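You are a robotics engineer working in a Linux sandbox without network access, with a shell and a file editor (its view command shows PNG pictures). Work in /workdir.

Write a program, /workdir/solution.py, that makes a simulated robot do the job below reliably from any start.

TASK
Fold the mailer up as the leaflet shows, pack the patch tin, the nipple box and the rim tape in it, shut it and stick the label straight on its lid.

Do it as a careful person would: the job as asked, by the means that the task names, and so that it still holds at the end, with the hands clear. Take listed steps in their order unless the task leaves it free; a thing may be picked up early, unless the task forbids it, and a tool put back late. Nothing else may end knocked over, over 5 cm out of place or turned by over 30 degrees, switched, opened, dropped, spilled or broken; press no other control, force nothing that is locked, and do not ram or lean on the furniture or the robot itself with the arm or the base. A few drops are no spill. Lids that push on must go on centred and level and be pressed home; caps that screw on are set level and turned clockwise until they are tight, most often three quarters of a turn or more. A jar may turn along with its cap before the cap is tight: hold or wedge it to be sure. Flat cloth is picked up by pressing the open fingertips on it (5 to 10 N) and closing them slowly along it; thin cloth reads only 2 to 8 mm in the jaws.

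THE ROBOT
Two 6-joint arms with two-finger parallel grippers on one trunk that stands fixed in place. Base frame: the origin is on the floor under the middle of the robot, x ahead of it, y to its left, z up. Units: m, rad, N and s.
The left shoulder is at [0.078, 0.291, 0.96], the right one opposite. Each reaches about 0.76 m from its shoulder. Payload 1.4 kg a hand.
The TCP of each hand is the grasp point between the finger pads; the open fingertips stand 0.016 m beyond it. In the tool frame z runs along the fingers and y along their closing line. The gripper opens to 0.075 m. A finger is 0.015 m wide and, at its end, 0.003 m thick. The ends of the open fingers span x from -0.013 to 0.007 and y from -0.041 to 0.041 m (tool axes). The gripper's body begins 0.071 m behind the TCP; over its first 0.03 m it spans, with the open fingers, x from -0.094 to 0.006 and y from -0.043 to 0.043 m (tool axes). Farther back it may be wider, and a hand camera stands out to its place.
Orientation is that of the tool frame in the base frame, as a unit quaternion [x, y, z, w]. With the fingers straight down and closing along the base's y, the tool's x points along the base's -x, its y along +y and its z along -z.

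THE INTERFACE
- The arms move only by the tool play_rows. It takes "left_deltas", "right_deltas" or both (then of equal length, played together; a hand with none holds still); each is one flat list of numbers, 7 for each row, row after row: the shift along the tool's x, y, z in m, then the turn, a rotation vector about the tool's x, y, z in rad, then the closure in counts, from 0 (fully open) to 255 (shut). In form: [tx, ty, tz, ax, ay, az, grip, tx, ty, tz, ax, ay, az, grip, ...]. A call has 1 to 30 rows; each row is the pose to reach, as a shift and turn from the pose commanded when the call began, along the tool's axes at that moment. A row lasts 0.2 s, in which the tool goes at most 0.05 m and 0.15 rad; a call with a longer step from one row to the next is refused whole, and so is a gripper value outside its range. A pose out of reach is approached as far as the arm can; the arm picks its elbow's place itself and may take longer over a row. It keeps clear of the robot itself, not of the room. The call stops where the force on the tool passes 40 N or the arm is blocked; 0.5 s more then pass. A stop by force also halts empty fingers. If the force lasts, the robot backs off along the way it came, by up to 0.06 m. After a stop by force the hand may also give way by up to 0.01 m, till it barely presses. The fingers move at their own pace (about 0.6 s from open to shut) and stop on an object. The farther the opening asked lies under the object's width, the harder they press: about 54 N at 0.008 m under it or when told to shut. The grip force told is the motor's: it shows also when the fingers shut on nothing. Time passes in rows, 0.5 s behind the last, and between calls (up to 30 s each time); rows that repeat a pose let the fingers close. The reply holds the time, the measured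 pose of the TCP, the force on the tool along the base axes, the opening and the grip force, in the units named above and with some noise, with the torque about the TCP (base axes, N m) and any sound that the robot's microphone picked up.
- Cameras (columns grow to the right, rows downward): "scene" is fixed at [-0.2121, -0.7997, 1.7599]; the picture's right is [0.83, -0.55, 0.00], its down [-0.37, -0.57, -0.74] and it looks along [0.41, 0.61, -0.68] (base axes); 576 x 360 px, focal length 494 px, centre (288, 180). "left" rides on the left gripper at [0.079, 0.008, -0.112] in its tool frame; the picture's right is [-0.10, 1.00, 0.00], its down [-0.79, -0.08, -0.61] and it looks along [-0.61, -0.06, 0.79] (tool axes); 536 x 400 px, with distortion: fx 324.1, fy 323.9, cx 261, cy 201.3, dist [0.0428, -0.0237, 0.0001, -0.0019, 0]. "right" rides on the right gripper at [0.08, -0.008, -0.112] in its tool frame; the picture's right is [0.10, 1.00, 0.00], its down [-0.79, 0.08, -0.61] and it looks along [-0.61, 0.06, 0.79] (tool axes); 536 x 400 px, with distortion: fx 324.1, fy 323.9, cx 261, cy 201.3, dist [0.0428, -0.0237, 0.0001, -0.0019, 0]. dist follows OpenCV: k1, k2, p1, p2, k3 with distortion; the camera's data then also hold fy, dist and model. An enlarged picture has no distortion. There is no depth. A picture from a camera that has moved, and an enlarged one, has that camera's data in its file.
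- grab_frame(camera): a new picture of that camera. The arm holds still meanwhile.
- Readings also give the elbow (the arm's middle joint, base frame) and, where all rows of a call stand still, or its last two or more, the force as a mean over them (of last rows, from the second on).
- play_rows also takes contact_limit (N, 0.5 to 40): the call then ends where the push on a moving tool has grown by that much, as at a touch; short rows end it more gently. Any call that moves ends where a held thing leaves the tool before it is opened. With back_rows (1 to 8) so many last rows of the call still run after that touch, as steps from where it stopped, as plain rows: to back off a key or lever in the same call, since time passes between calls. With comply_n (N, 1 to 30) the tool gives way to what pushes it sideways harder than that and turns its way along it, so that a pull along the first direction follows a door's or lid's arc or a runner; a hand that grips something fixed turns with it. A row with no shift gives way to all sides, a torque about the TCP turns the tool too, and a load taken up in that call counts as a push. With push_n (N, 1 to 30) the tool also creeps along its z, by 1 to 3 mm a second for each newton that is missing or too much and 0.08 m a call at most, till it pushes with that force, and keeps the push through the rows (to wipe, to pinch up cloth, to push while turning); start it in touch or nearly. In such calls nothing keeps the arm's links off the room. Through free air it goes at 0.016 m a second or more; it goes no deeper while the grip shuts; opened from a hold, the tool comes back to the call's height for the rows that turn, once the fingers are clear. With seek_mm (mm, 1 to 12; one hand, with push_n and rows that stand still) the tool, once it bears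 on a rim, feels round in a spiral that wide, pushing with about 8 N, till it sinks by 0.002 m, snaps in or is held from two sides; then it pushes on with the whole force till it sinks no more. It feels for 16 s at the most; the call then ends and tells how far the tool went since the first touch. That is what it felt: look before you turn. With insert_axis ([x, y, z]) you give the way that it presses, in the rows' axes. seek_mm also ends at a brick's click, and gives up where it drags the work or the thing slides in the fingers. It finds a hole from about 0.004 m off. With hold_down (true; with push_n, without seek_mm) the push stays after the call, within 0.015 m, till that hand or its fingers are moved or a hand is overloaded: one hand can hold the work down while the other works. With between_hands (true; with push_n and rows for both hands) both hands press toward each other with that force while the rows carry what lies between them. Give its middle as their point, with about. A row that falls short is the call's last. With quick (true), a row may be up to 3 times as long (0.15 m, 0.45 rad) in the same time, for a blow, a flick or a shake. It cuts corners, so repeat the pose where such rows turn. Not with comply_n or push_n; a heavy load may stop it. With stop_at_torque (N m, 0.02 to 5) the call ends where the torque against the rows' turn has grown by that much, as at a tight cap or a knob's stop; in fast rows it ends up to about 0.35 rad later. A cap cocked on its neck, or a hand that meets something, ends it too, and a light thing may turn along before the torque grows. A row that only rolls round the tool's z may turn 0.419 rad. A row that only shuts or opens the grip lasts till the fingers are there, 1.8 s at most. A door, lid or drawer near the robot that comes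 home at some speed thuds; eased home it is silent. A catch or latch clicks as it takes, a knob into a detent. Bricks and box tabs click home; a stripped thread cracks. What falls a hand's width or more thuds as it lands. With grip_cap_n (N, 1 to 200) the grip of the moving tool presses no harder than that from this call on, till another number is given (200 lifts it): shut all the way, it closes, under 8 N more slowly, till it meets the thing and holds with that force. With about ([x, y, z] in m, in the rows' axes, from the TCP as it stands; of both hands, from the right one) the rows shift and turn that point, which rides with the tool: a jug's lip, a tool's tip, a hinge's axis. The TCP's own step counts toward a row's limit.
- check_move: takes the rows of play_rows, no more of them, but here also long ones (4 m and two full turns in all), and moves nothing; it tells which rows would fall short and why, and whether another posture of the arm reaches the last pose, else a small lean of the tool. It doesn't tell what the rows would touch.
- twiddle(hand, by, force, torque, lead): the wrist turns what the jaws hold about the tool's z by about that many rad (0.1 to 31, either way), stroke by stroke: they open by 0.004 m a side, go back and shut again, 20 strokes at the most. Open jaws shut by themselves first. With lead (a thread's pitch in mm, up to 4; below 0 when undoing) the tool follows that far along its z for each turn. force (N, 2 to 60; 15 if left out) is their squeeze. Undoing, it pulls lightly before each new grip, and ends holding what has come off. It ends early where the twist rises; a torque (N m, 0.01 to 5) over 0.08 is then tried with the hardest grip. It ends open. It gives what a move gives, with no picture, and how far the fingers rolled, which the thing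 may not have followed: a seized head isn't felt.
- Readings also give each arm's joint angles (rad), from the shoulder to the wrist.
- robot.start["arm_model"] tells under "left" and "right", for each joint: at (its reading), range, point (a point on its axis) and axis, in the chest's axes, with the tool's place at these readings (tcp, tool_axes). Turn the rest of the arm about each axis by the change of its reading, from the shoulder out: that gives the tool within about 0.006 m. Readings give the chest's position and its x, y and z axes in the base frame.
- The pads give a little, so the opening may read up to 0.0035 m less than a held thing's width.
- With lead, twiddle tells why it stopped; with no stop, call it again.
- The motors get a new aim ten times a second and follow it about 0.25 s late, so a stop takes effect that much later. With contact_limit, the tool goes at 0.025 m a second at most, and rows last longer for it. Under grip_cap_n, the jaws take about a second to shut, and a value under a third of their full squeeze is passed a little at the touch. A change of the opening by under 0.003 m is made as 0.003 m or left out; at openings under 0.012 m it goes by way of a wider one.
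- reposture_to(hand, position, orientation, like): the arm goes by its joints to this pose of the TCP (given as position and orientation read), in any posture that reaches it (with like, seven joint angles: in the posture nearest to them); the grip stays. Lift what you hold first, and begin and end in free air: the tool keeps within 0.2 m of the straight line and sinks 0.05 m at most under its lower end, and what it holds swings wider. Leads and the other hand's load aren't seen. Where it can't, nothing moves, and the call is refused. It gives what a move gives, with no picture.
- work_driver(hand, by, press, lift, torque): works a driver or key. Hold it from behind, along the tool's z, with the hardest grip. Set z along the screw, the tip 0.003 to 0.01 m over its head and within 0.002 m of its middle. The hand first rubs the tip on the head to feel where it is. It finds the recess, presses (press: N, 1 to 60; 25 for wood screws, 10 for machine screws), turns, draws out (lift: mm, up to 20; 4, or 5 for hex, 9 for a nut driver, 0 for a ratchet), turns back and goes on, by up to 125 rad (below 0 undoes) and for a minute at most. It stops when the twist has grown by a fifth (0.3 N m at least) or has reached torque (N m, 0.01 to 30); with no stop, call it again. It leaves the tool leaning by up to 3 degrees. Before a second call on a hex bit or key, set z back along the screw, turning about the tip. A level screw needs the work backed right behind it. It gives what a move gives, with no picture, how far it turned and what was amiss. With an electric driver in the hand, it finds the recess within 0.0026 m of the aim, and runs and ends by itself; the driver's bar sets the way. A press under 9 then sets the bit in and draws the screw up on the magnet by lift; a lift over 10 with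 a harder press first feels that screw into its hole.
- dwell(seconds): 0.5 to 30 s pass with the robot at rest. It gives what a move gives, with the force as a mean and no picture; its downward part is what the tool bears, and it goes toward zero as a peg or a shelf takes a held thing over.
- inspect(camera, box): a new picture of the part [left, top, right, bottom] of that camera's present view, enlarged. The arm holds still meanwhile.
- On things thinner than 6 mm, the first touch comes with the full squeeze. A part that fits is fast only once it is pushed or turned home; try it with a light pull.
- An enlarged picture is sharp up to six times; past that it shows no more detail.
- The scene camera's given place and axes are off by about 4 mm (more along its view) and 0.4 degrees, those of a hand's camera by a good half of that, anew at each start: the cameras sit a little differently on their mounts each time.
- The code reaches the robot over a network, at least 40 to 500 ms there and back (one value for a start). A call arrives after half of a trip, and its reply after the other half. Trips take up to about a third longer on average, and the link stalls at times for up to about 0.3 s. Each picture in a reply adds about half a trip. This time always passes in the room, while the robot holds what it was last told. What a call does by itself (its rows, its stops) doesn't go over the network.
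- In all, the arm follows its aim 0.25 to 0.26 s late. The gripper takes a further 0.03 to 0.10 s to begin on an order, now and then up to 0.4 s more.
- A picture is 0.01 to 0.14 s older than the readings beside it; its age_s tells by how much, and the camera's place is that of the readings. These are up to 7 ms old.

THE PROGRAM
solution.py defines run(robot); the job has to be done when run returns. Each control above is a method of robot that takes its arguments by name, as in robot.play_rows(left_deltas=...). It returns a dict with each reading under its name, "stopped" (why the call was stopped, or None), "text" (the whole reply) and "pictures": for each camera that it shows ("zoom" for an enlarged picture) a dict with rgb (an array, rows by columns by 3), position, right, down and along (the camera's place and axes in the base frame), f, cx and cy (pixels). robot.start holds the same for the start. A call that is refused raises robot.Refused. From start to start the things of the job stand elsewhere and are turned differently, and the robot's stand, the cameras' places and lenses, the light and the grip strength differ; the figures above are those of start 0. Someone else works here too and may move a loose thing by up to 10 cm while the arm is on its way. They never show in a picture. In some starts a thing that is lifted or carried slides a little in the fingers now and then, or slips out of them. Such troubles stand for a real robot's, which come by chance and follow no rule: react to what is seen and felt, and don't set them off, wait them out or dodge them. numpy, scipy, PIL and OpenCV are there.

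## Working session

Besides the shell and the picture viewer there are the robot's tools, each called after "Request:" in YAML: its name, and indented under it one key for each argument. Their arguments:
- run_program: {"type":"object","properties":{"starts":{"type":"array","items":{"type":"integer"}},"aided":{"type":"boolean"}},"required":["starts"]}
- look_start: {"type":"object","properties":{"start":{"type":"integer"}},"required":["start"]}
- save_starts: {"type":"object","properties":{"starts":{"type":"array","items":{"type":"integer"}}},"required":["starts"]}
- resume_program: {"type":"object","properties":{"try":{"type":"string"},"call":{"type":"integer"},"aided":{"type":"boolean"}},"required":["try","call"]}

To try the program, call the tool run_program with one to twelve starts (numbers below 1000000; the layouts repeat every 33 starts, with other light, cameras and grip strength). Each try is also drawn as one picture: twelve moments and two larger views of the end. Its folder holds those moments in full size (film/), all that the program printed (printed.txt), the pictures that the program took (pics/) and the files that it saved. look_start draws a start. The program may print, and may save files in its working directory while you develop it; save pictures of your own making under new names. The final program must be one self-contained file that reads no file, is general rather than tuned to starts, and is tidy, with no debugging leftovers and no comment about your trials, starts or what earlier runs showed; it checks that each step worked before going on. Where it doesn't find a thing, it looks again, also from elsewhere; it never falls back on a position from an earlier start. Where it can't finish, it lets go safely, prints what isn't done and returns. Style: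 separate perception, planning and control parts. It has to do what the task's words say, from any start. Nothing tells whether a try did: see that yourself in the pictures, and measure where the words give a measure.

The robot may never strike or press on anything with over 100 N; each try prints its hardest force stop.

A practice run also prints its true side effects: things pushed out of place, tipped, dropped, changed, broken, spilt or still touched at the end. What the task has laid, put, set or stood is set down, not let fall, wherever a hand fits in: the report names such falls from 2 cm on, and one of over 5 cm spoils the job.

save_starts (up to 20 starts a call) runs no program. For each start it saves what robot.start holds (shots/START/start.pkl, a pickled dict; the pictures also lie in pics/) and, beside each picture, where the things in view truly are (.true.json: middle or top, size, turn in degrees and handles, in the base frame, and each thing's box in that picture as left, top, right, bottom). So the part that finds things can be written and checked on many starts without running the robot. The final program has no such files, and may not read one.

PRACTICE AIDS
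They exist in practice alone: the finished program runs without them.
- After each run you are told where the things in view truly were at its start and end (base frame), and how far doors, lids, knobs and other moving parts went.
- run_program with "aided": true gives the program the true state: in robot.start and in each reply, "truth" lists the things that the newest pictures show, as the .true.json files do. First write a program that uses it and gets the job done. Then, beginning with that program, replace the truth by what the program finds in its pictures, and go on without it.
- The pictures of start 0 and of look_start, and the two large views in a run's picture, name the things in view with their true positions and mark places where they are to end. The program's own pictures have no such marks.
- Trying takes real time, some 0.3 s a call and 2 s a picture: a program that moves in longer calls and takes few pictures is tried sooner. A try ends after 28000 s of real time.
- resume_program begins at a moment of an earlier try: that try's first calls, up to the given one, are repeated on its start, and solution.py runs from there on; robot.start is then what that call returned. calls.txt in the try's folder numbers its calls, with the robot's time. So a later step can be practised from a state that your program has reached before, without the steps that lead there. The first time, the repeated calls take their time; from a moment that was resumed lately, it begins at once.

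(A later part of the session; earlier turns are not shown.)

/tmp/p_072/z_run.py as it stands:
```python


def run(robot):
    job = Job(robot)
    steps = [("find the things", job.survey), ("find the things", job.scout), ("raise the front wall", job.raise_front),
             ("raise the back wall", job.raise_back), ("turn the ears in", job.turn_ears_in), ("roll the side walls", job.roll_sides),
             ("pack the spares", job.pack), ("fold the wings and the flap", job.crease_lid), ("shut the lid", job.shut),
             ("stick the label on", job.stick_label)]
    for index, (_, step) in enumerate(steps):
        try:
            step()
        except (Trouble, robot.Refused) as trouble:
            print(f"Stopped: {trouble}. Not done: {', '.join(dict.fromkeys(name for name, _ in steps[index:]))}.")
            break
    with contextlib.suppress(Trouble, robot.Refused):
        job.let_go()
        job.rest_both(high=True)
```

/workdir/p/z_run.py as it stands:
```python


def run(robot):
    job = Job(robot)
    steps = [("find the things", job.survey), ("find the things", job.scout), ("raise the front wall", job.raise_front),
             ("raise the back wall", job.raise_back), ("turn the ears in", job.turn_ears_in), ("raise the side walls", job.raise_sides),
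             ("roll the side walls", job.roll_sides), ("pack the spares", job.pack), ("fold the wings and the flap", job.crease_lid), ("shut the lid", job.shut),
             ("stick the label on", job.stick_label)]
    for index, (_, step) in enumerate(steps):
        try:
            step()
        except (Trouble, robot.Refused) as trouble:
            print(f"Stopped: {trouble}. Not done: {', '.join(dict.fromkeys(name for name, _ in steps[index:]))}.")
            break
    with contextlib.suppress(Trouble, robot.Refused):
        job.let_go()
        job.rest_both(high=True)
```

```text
truly, at the end (base frame, m): label middle [0.386, -0.149, 0.804], turned -88.0 degrees; mailer right wall top middle [0.392, -0.217, 0.805], turned to 82.5 degrees (shut 90.0, open 0.0); mailer right lid wing middle [0.393, -0.208, 0.775], turned to 91.0 degrees (shut 90.0, open 0.0); mailer right outer wall middle [0.392, -0.221, 0.768], turned to 89.7 degrees (shut 90.0, open 0.0); mailer right inner wall middle [0.392, -0.213, 0.769], turned to 96.8 degrees (shut 90.0, open 0.0); mailer lid middle [0.387, -0.132, 0.802], turned to 91.4 degrees (shut 90.0, open 0.0); mailer front wall middle [0.33, -0.136, 0.768], turned to 89.3 degrees (shut 90.0, open 0.0); mailer tuck flap middle [0.333, -0.136, 0.767], turned to 88.3 degrees (shut 90.0, open 0.0); mailer left wall top middle [0.381, -0.047, 0.805], turned to 83.0 degrees (shut 90.0, open 0.0); mailer back wall middle [0.442, -0.129, 0.768], turned to 91.0 degrees (shut 90.0, open 0.0); label feeder middle [0.356, 0.324, 0.767], turned -96.0 degrees; mailer left outer wall middle [0.381, -0.044, 0.768], turned to 89.7 degrees (shut 90.0, open 0.0); spares tray middle [0.534, -0.307, 0.736], turned -173.0 degrees; mailer left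 inner wall middle [0.381, -0.051, 0.769], turned to 96.4 degrees (shut 90.0, open 0.0); mailer left lid wing middle [0.384, -0.056, 0.775], turned to 91.1 degrees (shut 90.0, open 0.0); blue nipple driver middle [0.412, 0.49, 0.796], turned -90.0 degrees
truly, parts that move: mailer left outer wall turns from 90 (shut) to 0 (open) degrees: -0 at the start, -2.2 to 92.8 on the way, 89.7 at the end; mailer left wall top turns from 90 (shut) to 0 (open) degrees: 0 at the start, -0.8 to 99.3 on the way, 83 at the end; mailer left back ear turns from 90 (shut) to 0 (open) degrees: 0 at the start, -19.3 to 142.7 on the way, 89.5 at the end; mailer left front ear turns from 90 (shut) to 0 (open) degrees: -0 at the start, -41.3 to 142.1 on the way, 89.5 at the end; mailer left inner wall turns from 90 (shut) to 0 (open) degrees: 0 at the start, -0.6 to 109.7 on the way, 96.4 at the end; mailer back wall turns from 90 (shut) to 0 (open) degrees: -0 at the start, -0 to 144.9 on the way, 91 at the end; mailer front wall turns from 90 (shut) to 0 (open) degrees: 0 at the start, 0 to 151.6 on the way, 89.3 at the end; mailer left lid wing turns from 90 (shut) to 0 (open) degrees: 0 at the start, -2.4 to 159.5 on the way, 91.1 at the end
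raise_front raise_back turn_ears_in raise_sides roll_sides pack crease_lid shut stick_label DONE
real 2996 s, cpu 285 s

start 47: the program ran to its end; ended at 1611 s after 1037 calls; force stops 2, the hardest at 49 N; side effects: none; picture: runs/097_start47/film.png
truly, at the start (base frame, m): mailer middle [0.334, -0.088, 0.731], turned -101.0 degrees; patch tin middle [0.397, -0.331, 0.742], turned 89.0 degrees; mailer inside top [0.338, -0.089, 0.733], turned -101.0 degrees; nipple box middle [0.469, -0.336, 0.742], turned 80.0 degrees; rim tape middle [0.543, -0.346, 0.742], turned 85.0 degrees; label middle [0.338, 0.331, 0.805], turned -65.0 degrees; mailer left front ear middle [0.265, 0.037, 0.731], turned to -0.0 degrees (shut 90.0, open 0.0); mailer left outer wall middle [0.358, 0.034, 0.731], turned to -0.0 degrees (shut 90.0, open 0.0); mailer left wall top middle [0.365, 0.073, 0.731], turned to 0.0 degrees (shut 90.0, open 0.0); mailer front wall middle [0.243, -0.071, 0.731], turned to 0.0 degrees (shut 90.0, open 0.0); spares tray middle [0.471, -0.338, 0.736], turned 85.0 degrees; mailer right inner wall middle [0.295, -0.289, 0.731], turned to 0.0 degrees (shut 90.0, open 0.0); mailer left inner wall middle [0.373, 0.112, 0.731], turned to 0.0 degrees (shut 90.0, open 0.0); mailer right wall top middle [0.302, -0.25, 0.731], turned to 0.0 degrees (shut 90.0, open 0.0); mailer left back ear middle [0.445, 0.002, 0.731], turned to 0.0 degrees (shut 90.0, open 0.0); mailer right back ear middle [0.403, -0.214, 0.731], turned to 0.0 degrees (shut 90.0, open 0.0)
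truly, at the end (base frame, m): mailer middle [0.403, -0.119, 0.731], turned -91.0 degrees; label middle [0.339, 0.33, 0.805], turned -64.0 degrees; mailer right wall top middle [0.402, -0.204, 0.805], turned to 84.7 degrees (shut 90.0, open 0.0); mailer right front ear middle [0.37, -0.204, 0.767], turned to 89.5 degrees (shut 90.0, open 0.0); mailer right lid wing middle [0.404, -0.196, 0.775], turned to 89.2 degrees (shut 90.0, open 0.0); mailer right outer wall middle [0.402, -0.207, 0.768], turned to 89.6 degrees (shut 90.0, open 0.0); mailer right inner wall middle [0.402, -0.2, 0.769], turned to 94.7 degrees (shut 90.0, open 0.0); mailer lid middle [0.403, -0.119, 0.802], turned to 91.4 degrees (shut 90.0, open 0.0); spares tray middle [0.472, -0.344, 0.736], turned 87.0 degrees; mailer front wall middle [0.346, -0.118, 0.768], turned to 89.3 degrees (shut 90.0, open 0.0); mailer tuck flap middle [0.349, -0.118, 0.767], turned to 88.3 degrees (shut 90.0, open 0.0); mailer left wall top middle [0.404, -0.034, 0.805], turned to 81.9 degrees (shut 90.0, open 0.0); mailer back wall middle [0.459, -0.12, 0.768], turned to 91.0 degrees (shut 90.0, open 0.0); label feeder middle [0.373, 0.346, 0.767], turned -64.0 degrees; mailer left outer wall middle [0.404, -0.03, 0.768], turned to 89.7 degrees (shut 90.0, open 0.0); mailer left inner wall middle [0.404, -0.038, 0.77], turned to 97.5 degrees (shut 90.0, open 0.0)
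truly, parts that move: mailer left front ear turns from 90 (shut) to 0 (open) degrees: -0 at the start, -47.3 to 146.8 on the way, 89.5 at the end; mailer left outer wall turns from 90 (shut) to 0 (open) degrees: -0 at the start, -1.7 to 92.9 on the way, 89.7 at the end; mailer left wall top turns from 90 (shut) to 0 (open) degrees: 0 at the start, -1.5 to 99.4 on the way, 81.9 at the end; mailer front wall turns from 90 (shut) to 0 (open) degrees: 0 at the start, 0 to 153.2 on the way, 89.3 at the end; mailer right inner wall turns from 90 (shut) to 0 (open) degrees: 0 at the start, -12.4 to 101.8 on the way, 94.7 at the end; mailer left inner wall turns from 90 (shut) to 0 (open) degrees: 0 at the start, -1.3 to 109.9 on the way, 97.5 at the end; mailer right wall top turns from 90 (shut) to 0 (open) degrees: 0 at the start, -1.6 to 99.4 on the way, 84.7 at the end; mailer left back ear turns from 90 (shut) to 0 (open) degrees: 0 at the start, -10.7 to 144.1 on the way, 89.5 at the end
raise_front raise_back turn_ears_in raise_sides roll_sides pack crease_lid shut FAILED Trouble('the label does not get onto the lid (stopped in row 1 (left hand): the force on the tool passed its limit at 49 N (the readings are from after the stop))')
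real 2949 s, cpu 263 s

start 54: the program ran to its end; ended at 1635 s after 969 calls; force stops 0; side effects: none; picture: runs/097_start54/film.png
truly, at the start (base frame, m): mailer middle [0.386, 0.099, 0.731], turned -112.0 degrees; patch tin middle [0.573, -0.352, 0.742], turned -120.0 degrees; mailer inside top [0.389, 0.097, 0.733], turned -112.0 degrees; nipple box middle [0.513, -0.313, 0.742], turned -129.0 degrees; rim tape middle [0.454, -0.268, 0.742], turned -125.0 degrees; label middle [0.405, 0.458, 0.805], turned -108.0 degrees; mailer front wall middle [0.299, 0.133, 0.731], turned to 0.0 degrees (shut 90.0, open 0.0); mailer left front ear middle [0.341, 0.235, 0.731], turned to -0.0 degrees (shut 90.0, open 0.0); mailer right front ear middle [0.26, 0.03, 0.731], turned to -0.0 degrees (shut 90.0, open 0.0); mailer left outer wall middle [0.432, 0.215, 0.731], turned to -0.0 degrees (shut 90.0, open 0.0); mailer right outer wall middle [0.34, -0.017, 0.731], turned to -0.0 degrees (shut 90.0, open 0.0); mailer back wall middle [0.472, 0.065, 0.731], turned to -0.0 degrees (shut 90.0, open 0.0); mailer left wall top middle [0.446, 0.252, 0.731], turned to 0.0 degrees (shut 90.0, open 0.0); mailer right wall top middle [0.325, -0.054, 0.731], turned to 0.0 degrees (shut 90.0, open 0.0); mailer left back ear middle [0.511, 0.168, 0.731], turned to 0.0 degrees (shut 90.0, open 0.0); mailer right back ear middle [0.43, -0.037, 0.731], turned to 0.0 degrees (shut 90.0, open 0.0)
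truly, at the end (base frame, m): mailer middle [0.385, 0.128, 0.731], turned -89.0 degrees; label middle [0.385, 0.115, 0.804], turned -89.0 degrees; mailer left wall top middle [0.384, 0.213, 0.805], turned to 81.8 degrees (shut 90.0, open 0.0); mailer left front ear middle [0.352, 0.212, 0.767], turned to 89.5 degrees (shut 90.0, open 0.0); mailer right wall top middle [0.387, 0.043, 0.805], turned to 84.1 degrees (shut 90.0, open 0.0); mailer left outer wall middle [0.383, 0.216, 0.768], turned to 89.7 degrees (shut 90.0, open 0.0); mailer left lid wing middle [0.386, 0.204, 0.775], turned to 91.1 degrees (shut 90.0, open 0.0); mailer left inner wall middle [0.384, 0.209, 0.77], turned to 97.6 degrees (shut 90.0, open 0.0); mailer right front ear middle [0.356, 0.042, 0.767], turned to 89.5 degrees (shut 90.0, open 0.0); mailer right outer wall middle [0.387, 0.039, 0.768], turned to 89.7 degrees (shut 90.0, open 0.0); mailer right lid wing middle [0.389, 0.051, 0.775], turned to 89.2 degrees (shut 90.0, open 0.0); mailer right inner wall middle [0.387, 0.047, 0.769], turned to 95.3 degrees (shut 90.0, open 0.0); mailer front wall middle [0.328, 0.127, 0.768], turned to 89.3 degrees (shut 90.0, open 0.0); mailer tuck flap middle [0.331, 0.127, 0.767], turned to 88.3 degrees (shut 90.0, open 0.0); mailer lid middle [0.386, 0.128, 0.802], turned to 91.4 degrees (shut 90.0, open 0.0); label feeder middle [0.44, 0.446, 0.767], turned -108.0 degrees
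truly, parts that move: mailer front wall turns from 90 (shut) to 0 (open) degrees: 0 at the start, 0 to 155.9 on the way, 89.3 at the end; mailer left front ear turns from 90 (shut) to 0 (open) degrees: -0 at the start, -56.8 to 146.5 on the way, 89.5 at the end; mailer right front ear turns from 90 (shut) to 0 (open) degrees: -0 at the start, -56.8 to 142.2 on the way, 89.5 at the end; mailer left outer wall turns from 90 (shut) to 0 (open) degrees: -0 at the start, -1.3 to 94.3 on the way, 89.7 at the end; mailer right outer wall turns from 90 (shut) to 0 (open) degrees: -0 at the start, -0 to 92.4 on the way, 89.7 at the end; mailer back wall turns from 90 (shut) to 0 (open) degrees: -0 at the start, -0.1 to 145.5 on the way, 91 at the end; mailer left wall top turns from 90 (shut) to 0 (open) degrees: 0 at the start, -1.4 to 99.2 on the way, 81.8 at the end; mailer right wall top turns from 90 (shut) to 0 (open) degrees: 0 at the start, -0.1 to 98.2 on the way, 84.1 at the end
raise_front raise_back turn_ears_in raise_sides roll_sides pack crease_lid shut stick_label DONE
real 2889 s, cpu 252 s

start 65: the program ran to its end; ended at 1838 s after 970 calls; force stops 0; side effects: none; picture: runs/097_start65/film.png
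truly, at the start (base frame, m): mailer middle [0.486, -0.057, 0.731], turned -139.0 degrees; patch tin middle [0.498, -0.442, 0.742], turned 97.0 degrees; mailer inside top [0.489, -0.06, 0.733], turned -139.0 degrees; nipple box middle [0.57, -0.436, 0.742], turned 88.0 degrees; rim tape middle [0.644, -0.436, 0.742], turned 93.0 degrees; label middle [0.431, 0.327, 0.805], turned -127.0 degrees; blue nipple driver middle [0.512, 0.44, 0.796], turned -90.0 degrees; rim plug middle [0.367, 0.426, 0.752], turned -90.0 degrees; rim plug middle [0.403, 0.426, 0.752], turned -90.0 degrees; rim plug middle [0.367, 0.462, 0.752], turned -90.0 degrees; rim plug middle [0.403, 0.462, 0.752], turned -90.0 degrees; rim plug middle [0.367, 0.498, 0.752], turned -90.0 degrees; rim plug middle [0.403, 0.498, 0.752], turned -90.0 degrees; plug rack middle [0.385, 0.48, 0.741], turned -90.0 degrees; rim plug middle [0.367, 0.534, 0.752], turned -90.0 degrees; rim plug middle [0.403, 0.534, 0.752], turned -90.0 degrees
truly, at the end (base frame, m): mailer middle [0.388, -0.113, 0.731], turned -89.0 degrees; label middle [0.386, -0.127, 0.804], turned -89.0 degrees; mailer right wall top middle [0.389, -0.199, 0.805], turned to 83.8 degrees (shut 90.0, open 0.0); mailer right front ear middle [0.358, -0.199, 0.767], turned to 89.5 degrees (shut 90.0, open 0.0); mailer left wall top middle [0.386, -0.028, 0.804], turned to 90.8 degrees (shut 90.0, open 0.0); mailer right outer wall middle [0.389, -0.202, 0.768], turned to 89.7 degrees (shut 90.0, open 0.0); mailer right lid wing middle [0.391, -0.189, 0.775], turned to 92.1 degrees (shut 90.0, open 0.0); mailer right inner wall middle [0.389, -0.195, 0.769], turned to 95.6 degrees (shut 90.0, open 0.0); mailer left front ear middle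 [0.354, -0.029, 0.767], turned to 89.5 degrees (shut 90.0, open 0.0); mailer left outer wall middle [0.386, -0.025, 0.768], turned to 89.6 degrees (shut 90.0, open 0.0); mailer left inner wall middle [0.386, -0.032, 0.768], turned to 88.6 degrees (shut 90.0, open 0.0); mailer left lid wing middle [0.388, -0.038, 0.775], turned to 92.8 degrees (shut 90.0, open 0.0); label feeder middle [0.461, 0.304, 0.767], turned -128.0 degrees; mailer front wall middle [0.331, -0.115, 0.768], turned to 89.3 degrees (shut 90.0, open 0.0); mailer tuck flap middle [0.334, -0.114, 0.767], turned to 88.3 degrees (shut 90.0, open 0.0); mailer lid middle [0.388, -0.113, 0.802], turned to 91.4 degrees (shut 90.0, open 0.0)
truly, parts that move: mailer front wall turns from 90 (shut) to 0 (open) degrees: 0 at the start, 0 to 156 on the way, 89.3 at the end; mailer right front ear turns from 90 (shut) to 0 (open) degrees: -0 at the start, -56.8 to 144.3 on the way, 89.5 at the end; mailer right outer wall turns from 90 (shut) to 0 (open) degrees: -0 at the start, -0 to 93.7 on the way, 89.7 at the end; mailer right wall top turns from 90 (shut) to 0 (open) degrees: 0 at the start, 0 to 98.1 on the way, 83.8 at the end; mailer left front ear turns from 90 (shut) to 0 (open) degrees: -0 at the start, -56.8 to 144.9 on the way, 89.5 at the end; mailer back wall turns from 90 (shut) to 0 (open) degrees: -0 at the start, -0 to 144.7 on the way, 91 at the end; mailer right inner wall turns from 90 (shut) to 0 (open) degrees: 0 at the start, -9 to 98.9 on the way, 95.6 at the end; mailer right back ear turns from 90 (shut) to 0 (open) degrees: 0 at the start, -20.3 to 142.4 on the way, 89.5 at the end
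raise_front raise_back turn_ears_in raise_sides roll_sides pack crease_lid shut stick_label DONE
real 3162 s, cpu 272 s
```

```bash
cd /workdir && ls runs | tail -15 && cat cl.sh && cat fin.sh && cat b.sh && wc -l p/*.py
```

```text
096_start63
096_start68
096_start81
097_start114
097_start33
097_start41
097_start43
097_start44
097_start47
097_start54
097_start64
097_start65
097_start67
097_start89
097_start90
#!/bin/bash
# compact log: cl.sh run start from-regex [width]
./lg.sh $1 "$2" . 400 | sed -n "/${3:-.}/,\$p" | grep -v '^scout\|^misfit\|^driver\|^TROUBLE stopped' | sed -E 's/ room ([0-9]+)/ r\1/g; s/(at [0-9]+)\.[0-9],(-?[0-9]+)\.[0-9],(-?[0-9]+)\.[0-9]/\1,\2,\3/; s/: true//; s/stopped: stopped in //; s/the force on the tool passed its limit at/F/; s/ (o|t|i|w|fe|be)[LR]=-?[0-9]( |$)/ /g; s/ (o|t|i|w|fe|be)[LR]=-?[0-9]( |$)/ /g; s/, /,/g; s/ +/ /g' | cut -c1-${4:-150}
#!/bin/bash
cd /workdir; cat p/[a-y]_*.py p/z_run.py | grep -v '# dev$' > final.py; python3 -m py_compile final.py && cp final.py solution.py
#!/bin/bash
cd /workdir; cat p/[a-y]_*.py dev.py "$@" > solution.py; python3 -m py_compile solution.py
   172 p/a_geo.py
   153 p/b_arm.py
   224 p/c_model.py
   167 p/d_space.py
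   126 p/e_rig.py
   345 p/f_see.py
   127 p/f_things.py
    49 p/g_eyes.py
    78 p/h_plan.py
   651 p/i_strokes.py
   200 p/j_job.py
   368 p/k_fold.py
   142 p/l_steps.py
    17 p/z_run.py
  2819 total
```

```bash
cd /workdir && cat p/l_steps.py
```

```text
class Job(Hands):
    """The steps of the leaflet. Each is repeated until the cameras show that it is done."""

    def attempt(self, work):
        """Does a piece of work. After a mishap it frees the hands, looks at the mailer and tells what went wrong."""
        try:
            work()
            return ""
        except Trouble as trouble:
            print("TROUBLE", trouble)  # dev
            self.let_go()
            self.look()
            return f" ({trouble})"

    def until(self, failure, done, work, tries=5):
        cause = ""
        for _ in range(tries):
            if done():
                return
            cause = self.attempt(work) or cause
        if not done():
            raise Trouble(failure + cause)

    def pinch_up(self, failure, done, plan, wish):
        margins = [3 * MM, 1.5 * MM, 4.5 * MM, 0, 6 * MM, 2 * MM, 4 * MM, -MM]
        self.until(failure, done, lambda: self.pinch(self.planned(plan, wish), margins.pop(0)), len(margins))

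    def raise_front(self):
        wish = 0.38, 0.02
        self.pinch_up("the front wall does not come off the table", lambda: self.mailer["front"] > 13, Planner.front_start, wish)
        self.until("the front wall does not stay up", lambda: self.mailer["front"] > 76,
                   lambda: self.sweep(self.planned(Planner.front_sweep, wish), 5, 25), 7)

    def raise_back(self):
        wish = 0.33, 0.03

        def raised(planner, mailer):
            ears = sorted(BACK_EARS, key=lambda name: -mailer[name])
            return first(planner.back_raise(mailer, ear) for ear in ears if mailer[ear] > 13 or mailer["back"] > 20)

        self.pinch_up("no back ear comes off the table",
                      lambda: max(self.mailer[ear] for ear in BACK_EARS) > 13 or self.mailer["back"] > 20, Planner.back_start, wish)
        self.until("the back wall does not stay up", lambda: self.mailer["back"] > 70, lambda: self.lead(self.planned(raised, wish), 8, 50), 7)

    def turn_ears_in(self):
        for ear in BACK_EARS + FRONT_EARS:
            self.until("an ear does not stay in", lambda: self.mailer[ear] > 62,
                       lambda: self.sweep(self.planned(partial(Planner.ear_sweep, ear=ear), (0.37, 0.02)), 1, 2))

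    def fold_side(self, side):
        plan = Planner.side_lift if self.mailer["outer", side] < 25 else Planner.side_roll
        self.roll(self.planned(partial(plan, side=side), (0.38, 0.02 * side)))

    def raise_sides(self):
        for side in SIDES:
            self.until("a side wall does not come up", lambda: self.mailer["outer", side] > 25, partial(self.fold_side, side))

    def roll_sides(self):
        def roll():
            """The inner wall lands on a front wall that leans in, and the ear of one that leans out keeps it from going home."""
            if not self.firm and (tried or not 88.5 < self.mailer["front"] < 92.5):
                self.lead(self.planned(Planner.square_front, (0.38, 0.02)), 1)
            tried.append(side)
            self.fold_side(side)

        for side in SIDES:
            self.rig.clicks, tried = 0, []
            self.until("a side wall does not click home", lambda: self.rig.clicks and self.mailer["outer", side] > 76, roll, 6)
            self.firm |= finished(side)
            self.mailer = self.mailer.bent(self.firm)
        self.firm |= {"front": 89, "back": 90}
        self.mailer = self.mailer.bent(self.firm)

    def pack(self):
        for spare in self.spares.values():
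            self.until(f"the {spare.name} is not in the mailer", partial(self.packed, spare), partial(self.fetch, spare), 6)
            self.space.things.pop(spare.name, None)

    def packed(self, spare):
        """Tells whether the spare was last seen in the mailer, clear of where the wings and the flap will be."""
        items(self)  # dev
        within = inside(PACKING_ROOM, apply(inv(self.mailer.T), spare.points())[:, :2])
        return within.all() or (within.any() and not self.planner.pack(self.mailer, spare))

    def fetch(self, spare):
        """Puts a spare in its slot and looks at it there; one that lies awkwardly for that is first laid down anew."""
        wish = 0.36, -0.03
        self.locate(spare.name, spare.T)
        try:
            stroke = self.planned(partial(Planner.pack, spare=spare), wish)
        except NoRoom:
            stroke = self.planner.turn_spare(self.mailer, spare, self.mailer.bent({}, shift(*wish, self.mailer.T[2, 3]) @ turn(EZ, -90)))
        laid = self.transfer(stroke, spare)
        self.look()
        self.locate(spare.name, laid)

    def crease_lid(self):
        """The wrists only follow the flap well off the middle, so the mailer goes to the side where there is more room."""
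        wish = min(((0.39, -0.12), (0.39, 0.12)), key=lambda spot: Slide(self.mailer, self.space).crowding(vec(*spot, -90)))
        for side in SIDES:
            wing = "wing", side
            self.until("a wing does not fold", lambda: self.mailer[wing] > 30,
                       lambda: self.lead(self.planned(partial(Planner.wing_fold, wing=wing), wish), 1))
            self.until("a wing does not stay folded", lambda: self.mailer[wing] > 78,
                       lambda: self.crimp(self.planned(partial(Planner.crimp, wing=wing), wish)))
        self.until("the flap does not fold", lambda: self.mailer["flap"] > 42, lambda: self.lead(self.planned(Planner.flap_fold, wish), 3))

    def shut(self):
        """Shuts the lid at a place where the label can then be put on."""
        self.locate("label", self.label)
        self.rest_both()
        self.until("the lid does not stay shut", lambda: self.mailer["lid"] > 76,
                   lambda: self.tuck(self.planned(partial(Planner.last_tuck, label=self.label), (0.38, 0.02))))
        self.firm |= SHUT
        self.mailer = self.mailer.bent(self.firm)

    def stick_label(self):
        def take():
            view = self.locate("label", self.label)
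            self.rest_both()
            stroke = self.planner.labelling(self.mailer, self.label)
            if not stroke:
                raise Trouble("the hands find no way to take the label")
            self.peel(stroke)
            laid.append(self.lay(stroke, Face(view, self.label)))
            self.release(stroke)

        def rub():
            self.tap(self.planned(lambda planner, mailer: planner.rubbing(mailer, mailer.T @ on_lid), (0.38, 0.02)))
            laid.clear()

        laid = []
        self.until("the label does not get onto the lid", lambda: laid, take, 3)
        on_lid = inv(self.mailer.T) @ laid[0]
        self.until("the label is not pressed on", lambda: not laid, rub, 3)
        self.look()
        seen, score = self.sight_label(self.overlook(label_place(self.mailer)[:3, 3]))
        goal = label_place(self.mailer); lshot(self, "end", goal[:3, 3]); print("label", untwist(inv(goal) @ seen) * [1e3, 1e3, 1e3, 0, 0, 57.3], "%.2f" % score)  # dev
        if score < SURE or not sits_well(seen, self.mailer):
            raise Trouble("the label does not sit straight on the lid")
```

```bash
cd /workdir && cat p/k_fold.py p/z_run.py
```

```text
class Hands(Bench):
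    """The ways to move and bend the card, the spares and the label."""

    def planned(self, plan, wish):
        """What the plan gives for the mailer where it lies, or else after it was moved to a better place."""
        for _ in range(4):
            stroke = plan(self.planner, self.mailer)
            if stroke:
                return stroke
            self.relocate(plan, np.array([*wish, -90]))
        raise NoRoom("the hands find no room for the work")

    def relocate(self, plan, wish):
        """Slides the mailer to a place near the wished one where the plan has room to spare."""
        mailer, planner, slide = self.mailer, self.planner, Slide(self.mailer, self.space)
        if "lid" in self.firm:
            raise NoRoom("the hands find no room at the shut mailer")
        how, work = (planner.carry, partial(self.lead, linger=0)) if mailer["front"] > 60 else (planner.shove, self.shove)
        model = plan(Planner(Space(TABLE), planner.arms), mailer.bent({}, slide.poses(wish)))
        places = slide.places(wish, np.vstack([np.zeros((0, 3))] + [stroke.swept() for stroke in (model, model and model.hold) if stroke]))
        for need, count in ((0.009, 8), (0.006, 20), (0.004, 40)):
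            for goal in places[:count]:
                planner.need = need
                stroke = plan(planner, mailer.bent({}, slide.poses(goal))) and how(mailer, slide.way(goal))
                planner.need = 0.004
                if stroke:
                    return work(stroke)
                self.rig.wait(0.5)
        raise NoRoom("there is no place on the table where the hands reach the work")

    def reach(self, stroke):
        """Takes the hand to where the stroke begins; an idle hand that is in its way goes to rest first."""
        arm, T = stroke.arm, stroke.poses
        for high in (False, True):
            if self.holder is None and self.space.arm_margin(arm, arm.solve(T), T, OPEN, self.others(arm)).min() < 0.035:
                self.rest(self.rig.other(arm), high)
        self.go(arm, T[0], stroke.openings[0])
        if self.holder is None:
            self.confirm()

    def let_go(self):
        """Frees the hands after a mishap. What a hand carries is first taken back and set down."""
        rig, holder, self.holder = self.rig, self.holder, None
        for arm in sorted(rig.arms, key=lambda arm: arm is holder):
            with contextlib.suppress(Trouble):
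                if arm.load is not None and arm.width > 0.02:
                    rig.retreat(arm, np.inf)
                    rig.move(arm, shift(z=TABLE - apply(arm.at, arm.load)[:, 2].min()) @ arm.at, contact_limit=10)
                arm.load = None
                if arm.opening < arm.width - MM:
                    rig.grip(arm, arm.width + 0.012)
                if self.space.margin(arm, arm.at, arm.opening, self.obstacles(), spare=0.05) < 0.015:
                    rig.retreat(arm)

    def shove(self, stroke):
        """Presses on the flat card and drags it along."""
        rig, arm, down = self.rig, stroke.arm, stroke["there"]
        drag = 6 * unit(np.gradient(place(down, TIP), axis=0) * [1, 1, 0]) * np.linspace(0.5, 1, len(down))[:, None]
        self.reach(stroke)
        rig.move(arm, down[0], arm.pushing(down[0], -8 * EZ), speed=0.04)
        rig.move(arm, arm.pushing(down, drag - 8 * EZ), speed=0.06, spin=0.3)
        self.mailer = stroke.shapes[-1]
        rig.move(arm, arm.at, shift(z=0.05) @ down[-1])
        self.look()

    @contextlib.contextmanager
    def held(self, hold, force=12):
        """One hand bears on the mailer, pressing down with this force, while the other works."""
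        rig, arm, T = self.rig, hold.arm, hold["there"][0]
        self.reach(hold)
        rig.move(arm, T, arm.pushing(T, -force * EZ), speed=0.04)
        self.holder = arm
        yield
        self.holder = None
        rig.move(arm, T, hold["in"])

    @contextlib.contextmanager
    def gripped(self, hold):
        """One hand holds the mailer by a wall while the other works."""
        rig, arm = self.rig, hold.arm
        self.reach(hold)
        rig.trim(arm, hold["in"][0], 0.002)
        rig.move(arm, hold["over"], speed=0.04)
        rig.trim(arm, hold["over"][0])
        rig.grip(arm, 0, grip_cap_n=30)
        rig.move(arm, hold["there"][0], speed=0.03, spin=0.3)
        self.holder = arm
        yield
        self.holder = None
        rig.move(arm, hold["there"][-1])
        rig.grip(arm, hold.opening("out"))
        rig.move(arm, hold["out"])

    def pinch(self, stroke, margin):
        """Raises a lying panel: the jaws come down with this margin to its edge, squeeze it, and the hand rolls over."""
        rig, arm, span = self.rig, stroke.arm, stroke.opening("in")
        roll = pose(margin * self.mailer.crease(stroke.panel)[:3, 0]) @ stroke["roll"]
        above, pivot = shift(z=0.004) @ roll[0], min(EY / 2, -EY / 2, key=lambda side: place(roll[-1], side)[2])
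        self.reach(stroke)
        rig.move(arm, above, speed=0.05)
        rig.move(arm, rig.trim(arm, above) @ shift(z=-0.001) @ roll[0], speed=0.02)
        rig.move(arm, arm.pushing(roll[0], -11 * EZ, TIP + span * pivot / 2), speed=0.03)
        rig.grip(arm, 0, grip_cap_n=8)
        state(self, arm, "pinched %.0f" % (margin * 1e3))  # dev
        width = max(arm.width, span - 0.012)
        roll = roll @ pose((span - width) * pivot)
        rig.move(arm, arm.pushing(roll[1:], -10 * EZ, TIP + width * pivot), spin=0.4)
        rig.wait(2)
        rig.move(arm, roll[-1])
        rig.grip(arm, span)
        rig.move(arm, shift(z=0.04) @ arm.aim)
        self.mailer = self.mailer.bent({stroke.panel: sprung(stroke.shapes[-1][stroke.panel])})
        self.look(stroke.panel)

    def sweep(self, stroke, force, linger):
        """Pushes a panel over with the shut fingers while the other hand holds the mailer.
        Where the fold may be stopped by the card itself, the last part goes step by step."""
        rig, arm, there, shapes = self.rig, stroke.arm, stroke["there"], stroke.shapes_in("there")
        push = np.array([shape.frame(stroke.panel)[:3, 1] for shape in shapes])
        aims = arm.pushing(there, push * force * np.linspace(0.2, 1, len(there))[:, None])
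        free = [shape["front"] < 136 for shape in shapes]
        with self.held(stroke.hold):
            self.reach(stroke)
            rig.trim(arm, stroke["in"][0], 0.002)
            rig.move(arm, stroke["under"], there[0], aims[free], speed=0.035, spin=0.4)
            if not all(free):
                rig.bear(arm, aims[sum(free):], 24)
            rig.wait(linger)
            rig.move(arm, stroke["back"][len(free) - sum(free):], stroke["back"][-1] @ shift(z=-0.03))
        self.mailer = self.mailer.bent({stroke.panel: sprung(145)})
        self.look(stroke.panel)

    def lead(self, stroke, linger, squeeze=30):
        """Takes a panel by its faces, leads it along the stroke and lets it go."""
        rig, arm, there = self.rig, stroke.arm, stroke["there"]
        with self.gripped(stroke.hold) if stroke.hold else contextlib.nullcontext():
            self.reach(stroke)
            rig.trim(arm, stroke["in"][0], 0.002)
            rig.move(arm, stroke["over"], speed=0.04)
            rig.move(arm, there[0], opening=0, grip_cap_n=squeeze, speed=0.03)
            rig.move(arm, there, speed=0.06, spin=0.4)
            rig.trim(arm, there[-1], 0.003)
            if linger:
                rig.wait(linger)
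                rig.move(arm, stroke["back"], speed=0.1)
            rig.grip(arm, stroke.opening("open"))
            rig.move(arm, stroke["out"])
        self.mailer = stroke.shapes[-1]
        self.look(*lineage(stroke.panel))

    def follow(self, stroke, *stages, exact=False):
        """Goes through stages in which the jaws' opening changes from station to station."""
        rig, arm, allowance = self.rig, stroke.arm, np.eye(4)
        for name, T, opening in zip(stroke.stages, stroke.poses, stroke.openings):
            if name in stages:
                rows = rig.rows(arm, allowance @ T, 0.06)
                rig.play(arm, rows, np.linspace(arm.opening, opening, len(rows) + 1)[1:], grip_cap_n=25)
                if exact:
                    allowance = rig.trim(arm, T, 0.002)
                if VERBOSE: state(self, arm, name); shot(self, name, (0, 0, 90), 0.26)  # dev

    def roll(self, stroke):
        """Raises a side wall and rolls its top and inner wall over the ears."""
        rig, arm, hold, side = self.rig, stroke.arm, stroke.hold, stroke.panel[1]
        (start, raised, upright), whole = hold["there"], "home" in stroke.stages
        sprung_back = self.mailer.bent(rolled(side, 50, 106 if whole else 40))
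        with self.gripped(hold):
            if stroke.shapes[0].T[2, 3] > self.mailer.T[2, 3] + MM:
                rig.move(hold.arm, raised, speed=0.03, spin=0.2)
            self.reach(stroke)
            rig.trim(arm, stroke["in"][0], 0.002)
            if "under" in stroke.stages:
                rig.move(arm, stroke["under"], stroke["lift"], speed=0.04)
            rig.move(hold.arm, hold.arm.pushing(start, -5 * EZ), speed=0.03, spin=0.2)
            self.follow(stroke, "over")
            rig.move(hold.arm, hold.arm.pushing(upright, -5 * EZ), speed=0.03, spin=0.2)
            self.follow(stroke, "bend")
            shot(self, "before")  # dev
            if whole:
                self.mailer = hold.shapes[-1]
                self.seat_tabs(stroke)
            else:
                self.follow(stroke, "out")
        shot(self, "let go")  # dev
        if not rig.clicks:
            self.mailer = sprung_back
        self.look(*lineage(stroke.panel), "front", "back")

    def seat_tabs(self, stroke):
        """Strokes the double wall down and presses on its top till its tabs click. They only stand over their slots
        while the jaws are all but shut on it, so the jaws try several openings on the way down."""
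        rig, arm, (high,), (home,) = self.rig, stroke.arm, stroke["high"], stroke["home"]
        openings = np.concatenate([[17.4]] + [[13.8] * 2 + [narrow] * 4 for narrow in (10.5, 10, 9.5, 9)] + [[5.5] * 3]) * MM
        felt = rig.trim(arm, stroke["bend"][-1], 0.002)
        for tries_left in (2, 1, 0):
            rows = rig.rows(arm, felt @ high, 0.015)
            rig.play(arm, rows, np.linspace(arm.opening, 0.021, len(rows) + 1)[1:], grip_cap_n=200)
            rows = arm.solve(felt @ blend(high, home, np.linspace(0, 1, len(openings))))
            if VERBOSE: [(rig.play(arm, rows[k], openings[k]), rep(self, stroke, "%.1f" % (openings[k][-1] * 1e3))) for k in np.split(np.arange(25), (7, 13, 19))]; rows = rows[-1:].repeat(28, 0); openings[:], keep = 0.0055, openings.copy()  # dev
            rig.play(arm, rows, openings)
            if VERBOSE: openings[:] = keep  # dev
            rep(self, stroke, "closed")  # dev
            felt = pose((place(arm.at, TIP) - place(home, TIP)) * [1, 1, 0])
            rig.grip(arm, stroke.opening("clear"))
            rig.move(arm, felt @ high, felt @ stroke["clear"])
            above, top = felt @ stroke["top"]
            rig.move(arm, above, opening=0, grip_cap_n=30)
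            allowance = rig.trim(arm, above)
            rep(self, stroke, "above")  # dev
            rig.move(arm, allowance @ top, speed=0.02)
            for force in (7, 9, 10.5, 12, 13.5, 15):
                if not rig.clicks and norm(arm.force) < 30:
                    rig.move(arm, allowance @ arm.pushing(top, -force * EZ), speed=0.02)
                    rep(self, stroke, "pressed")  # dev
            rig.move(arm, allowance @ top, above)
            if rig.clicks or not tries_left:
                break
            rig.move(arm, felt @ stroke["clear"], opening=stroke.opening("clear"))
            rig.move(arm, felt @ high, contact_limit=8)
            if gap(arm.aim, felt @ high)[0] > 0.008:
                break
        rig.move(arm, stroke["out"])

    def crimp(self, stroke):
        """Folds a wing far over, onto the lid, so that it springs back to square."""
        rig, arm = self.rig, stroke.arm
        with self.gripped(stroke.hold):
            self.reach(stroke)
            rig.trim(arm, stroke["in"][0], 0.002)
            self.follow(stroke, "over")
            rig.wait(3)
            rig.grip(arm, stroke.opening("out"))
            rig.move(arm, stroke["out"], speed=0.06)
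        self.mailer = stroke.shapes[-1]
        self.look(stroke.panel)

    def tuck(self, stroke):
        """Brings the lid down with its flap behind the front wall."""
        rig, arm = self.rig, stroke.arm
        with self.held(stroke.hold, 0) if stroke.hold else contextlib.nullcontext():
            self.reach(stroke)
            rig.trim(arm, stroke["in"][0], 0.002)
            self.mailer = self.mailer.bent({"lid": 35, "flap": 62})
            self.follow(stroke, "over", "pinch", "shut", exact=True)
            rig.move(arm, arm.pushing(stroke["shut"][-1], -6 * EZ), speed=0.02)
            rig.wait(3)
            rig.move(arm, stroke["shut"][-1], stroke["out"])
        self.mailer = stroke.shapes[-1]
        self.look("lid", "flap")

    def still_there(self, name, top, arm):
        """Makes sure that a spare or the label lies where it was seen, now that the hand has come."""
        pattern, spot = PATTERNS[name], top[:3, 3]
        found = [pattern.find([view], pattern.area(spot, 0.01), top) for view in (self.eyes.hand(arm), self.eyes.scene(spot[None], 0.12))]
        print("still", name, [((T[:2, 3] - spot[:2]) * 1000, round(float(score), 2)) for T, score in found])  # dev
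        if not any(score > 0.6 * SURE and norm(T[:3, 3] - spot) < 0.016 for T, score in found):
            raise Trouble(f"the {name} has been moved")

    def transfer(self, stroke, spare):
        """Takes a spare up and sets it down; gives its new pose."""
        rig, arm, pick, down = self.rig, stroke.arm, stroke["pick"][0], stroke["set"][0]
        self.reach(stroke)
        rig.trim(arm, stroke["in"][0], 0.002)
        shot(self, "in", arm=arm)  # dev
        self.still_there(spare.name, spare.top, arm)
        rig.move(arm, shift(z=0.02) @ pick)
        allowance = rig.trim(arm, shift(z=0.02) @ pick)
        rig.move(arm, allowance @ shift(z=0.002) @ pick, speed=0.015, contact_limit=12)
        if gap(arm.at, pick)[0] > 0.007:
            raise Trouble(f"the fingers do not get round the {spare.name}")
        rig.trim(arm, pick)
        rig.grip(arm, 0, grip_cap_n=14)
        state(self, arm, "picked")  # dev
        rig.move(arm, stroke["lift"])
        self.check_grip(arm, spare)
        arm.load = apply(inv(pick), spare.points())
        self.space.things.pop(spare.name)
        self.go(arm, stroke["above"][0])
        rig.move(arm, stroke["down"][0])
        allowance = rig.trim(arm, stroke["down"][0])
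        self.check_grip(arm, spare)
        rig.move(arm, allowance @ stroke["down"][1:], speed=0.05)
        allowance = rig.trim(arm, shift(z=0.004) @ down)
        rig.move(arm, allowance @ shift(z=-0.001) @ down, speed=0.02)
        state(self, arm, "set"); shot(self, "set")  # dev
        rig.grip(arm, arm.width + 0.009)
        arm.load = None
        rig.move(arm, allowance @ stroke["out"], speed=0.06)
        return down @ inv(pick) @ spare.T

    @staticmethod
    def check_grip(arm, spare):
        if arm.width < spare.size[1] - 0.012:
            raise Trouble(f"the {spare.name} is not in the jaws")

    def peel(self, stroke):
        """Takes the label by a corner and peels it off the feeder."""
        rig, arm = self.rig, stroke.arm
        self.space.things["feeder"] = feeder_points(self.label)
        self.reach(stroke)
        rig.trim(arm, stroke["in"][0])
        self.still_there("label", self.label, arm)
        rig.move(arm, stroke["take"][0], speed=0.03)
        allowance = rig.trim(arm, stroke["take"][0])
        rig.grip(arm, 0, grip_cap_n=30)
        rig.wait(1)
        rig.move(arm, allowance @ stroke["peel"], speed=0.02, spin=0.2)
        lshot(self, "peeled", place(arm.at, TIP), w=0.13); lshot(self, "peeled", None, arm)  # dev

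    def bring(self, stroke, face):
        """Takes the label above the lid, where the other hand sees how it has slid in the jaws.
        Gives the change of the hand's poses that makes up for that."""
        arm = stroke.arm
        self.holder, arm.load = arm, apply(inv(stroke.grip), vec(*rim_points(SQUARE * LABEL, 0.02)[0].T, 0))
        self.go(arm, stroke["above"][0])
        self.rig.trim(arm, stroke["above"][0])
        held = arm.at @ inv(stroke.grip)
        view = self.anchored(self.overlook(held[:3, 3], -0.4 * held[:2, 2], self.rig.other(arm)))
        slide, score = face.slide(view, held, place(stroke.grip, TIP))
        print("held", untwist(slide) * [1e3, 1e3, 1e3, 57.3, 57.3, 57.3], "%.2f" % score); pickle.dump((pack_view(view), held, place(stroke.grip, TIP), slide), open("held.pk", "wb"))  # dev
        arm.load, arm.trail = None, []
        if score < 0.7:
            raise Trouble("the label is not in the hand")
        return inv(stroke.grip) @ inv(slide) @ stroke.grip

    def lay(self, stroke, face):
        """Lays the held label on the lid; gives its pose as the other hand sees it.
        The glue may take at once, so only a label that lies badly is lifted and laid anew."""
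        rig, arm, goal = self.rig, stroke.arm, label_place(self.mailer)
        way = np.concatenate([stroke["above"], stroke["lay"]]) @ self.bring(stroke, face)
        for tries_left in (2, 1, 0):
            for T in way:
                rig.move(arm, T, speed=0.025, spin=0.2)
                rig.trim(arm, T)
            seen, score = self.sight_label(self.eyes.hand(rig.other(arm)), stroke.side)
            lshot(self, "laid", goal[:3, 3], w=0.11); print("laid", untwist(inv(goal) @ seen) * [1e3, 1e3, 1e3, 0, 0, 57.3], "%.2f" % score)  # dev
            if not tries_left or score < SURE or sits_well(seen, self.mailer):
                return seen if score > SURE else goal
            rig.move(arm, way[::-1], speed=0.025, spin=0.2)
            way = goal @ inv(seen) @ way

    @contextlib.contextmanager
    def pressed(self, arm, above, down):
        """The fingertips press on the label meanwhile."""
        self.rig.move(arm, above)
        allowance = self.rig.trim(arm, above, 0.002)
        self.rig.move(arm, allowance @ down, allowance @ arm.pushing(down, -6 * EZ), speed=0.035)
        yield
        self.rig.move(arm, allowance @ down, allowance @ above)

    def release(self, stroke):
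        """The other hand presses the laid label's far side on, and the hand that holds it slides off."""
        rig, arm, hold = self.rig, stroke.arm, stroke.hold
        self.reach(hold)
        with self.pressed(hold.arm, hold["in"][0], hold["down"][0]):
            rig.grip(arm, stroke.opening("open"))
            rig.move(arm, arm.aim @ shift(z=-0.045), speed=0.02)
            lshot(self, "released", label_place(self.mailer)[:3, 3], w=0.11)  # dev
        self.holder = None
        self.rest_both()

    def tap(self, stroke):
        self.reach(stroke)
        for above, down in zip(stroke["in"], stroke["down"]):
            with self.pressed(stroke.arm, above, down):
                self.rig.wait(0.5)


def run(robot):
    job = Job(robot)
    steps = [("find the things", job.survey), ("find the things", job.scout), ("raise the front wall", job.raise_front),
             ("raise the back wall", job.raise_back), ("turn the ears in", job.turn_ears_in), ("raise the side walls", job.raise_sides),
             ("roll the side walls", job.roll_sides), ("pack the spares", job.pack), ("fold the wings and the flap", job.crease_lid), ("shut the lid", job.shut),
             ("stick the label on", job.stick_label)]
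    for index, (_, step) in enumerate(steps):
        try:
            step()
        except (Trouble, robot.Refused) as trouble:
            print(f"Stopped: {trouble}. Not done: {', '.join(dict.fromkeys(name for name, _ in steps[index:]))}.")
            break
    with contextlib.suppress(Trouble, robot.Refused):
        job.let_go()
        job.rest_both(high=True)
```

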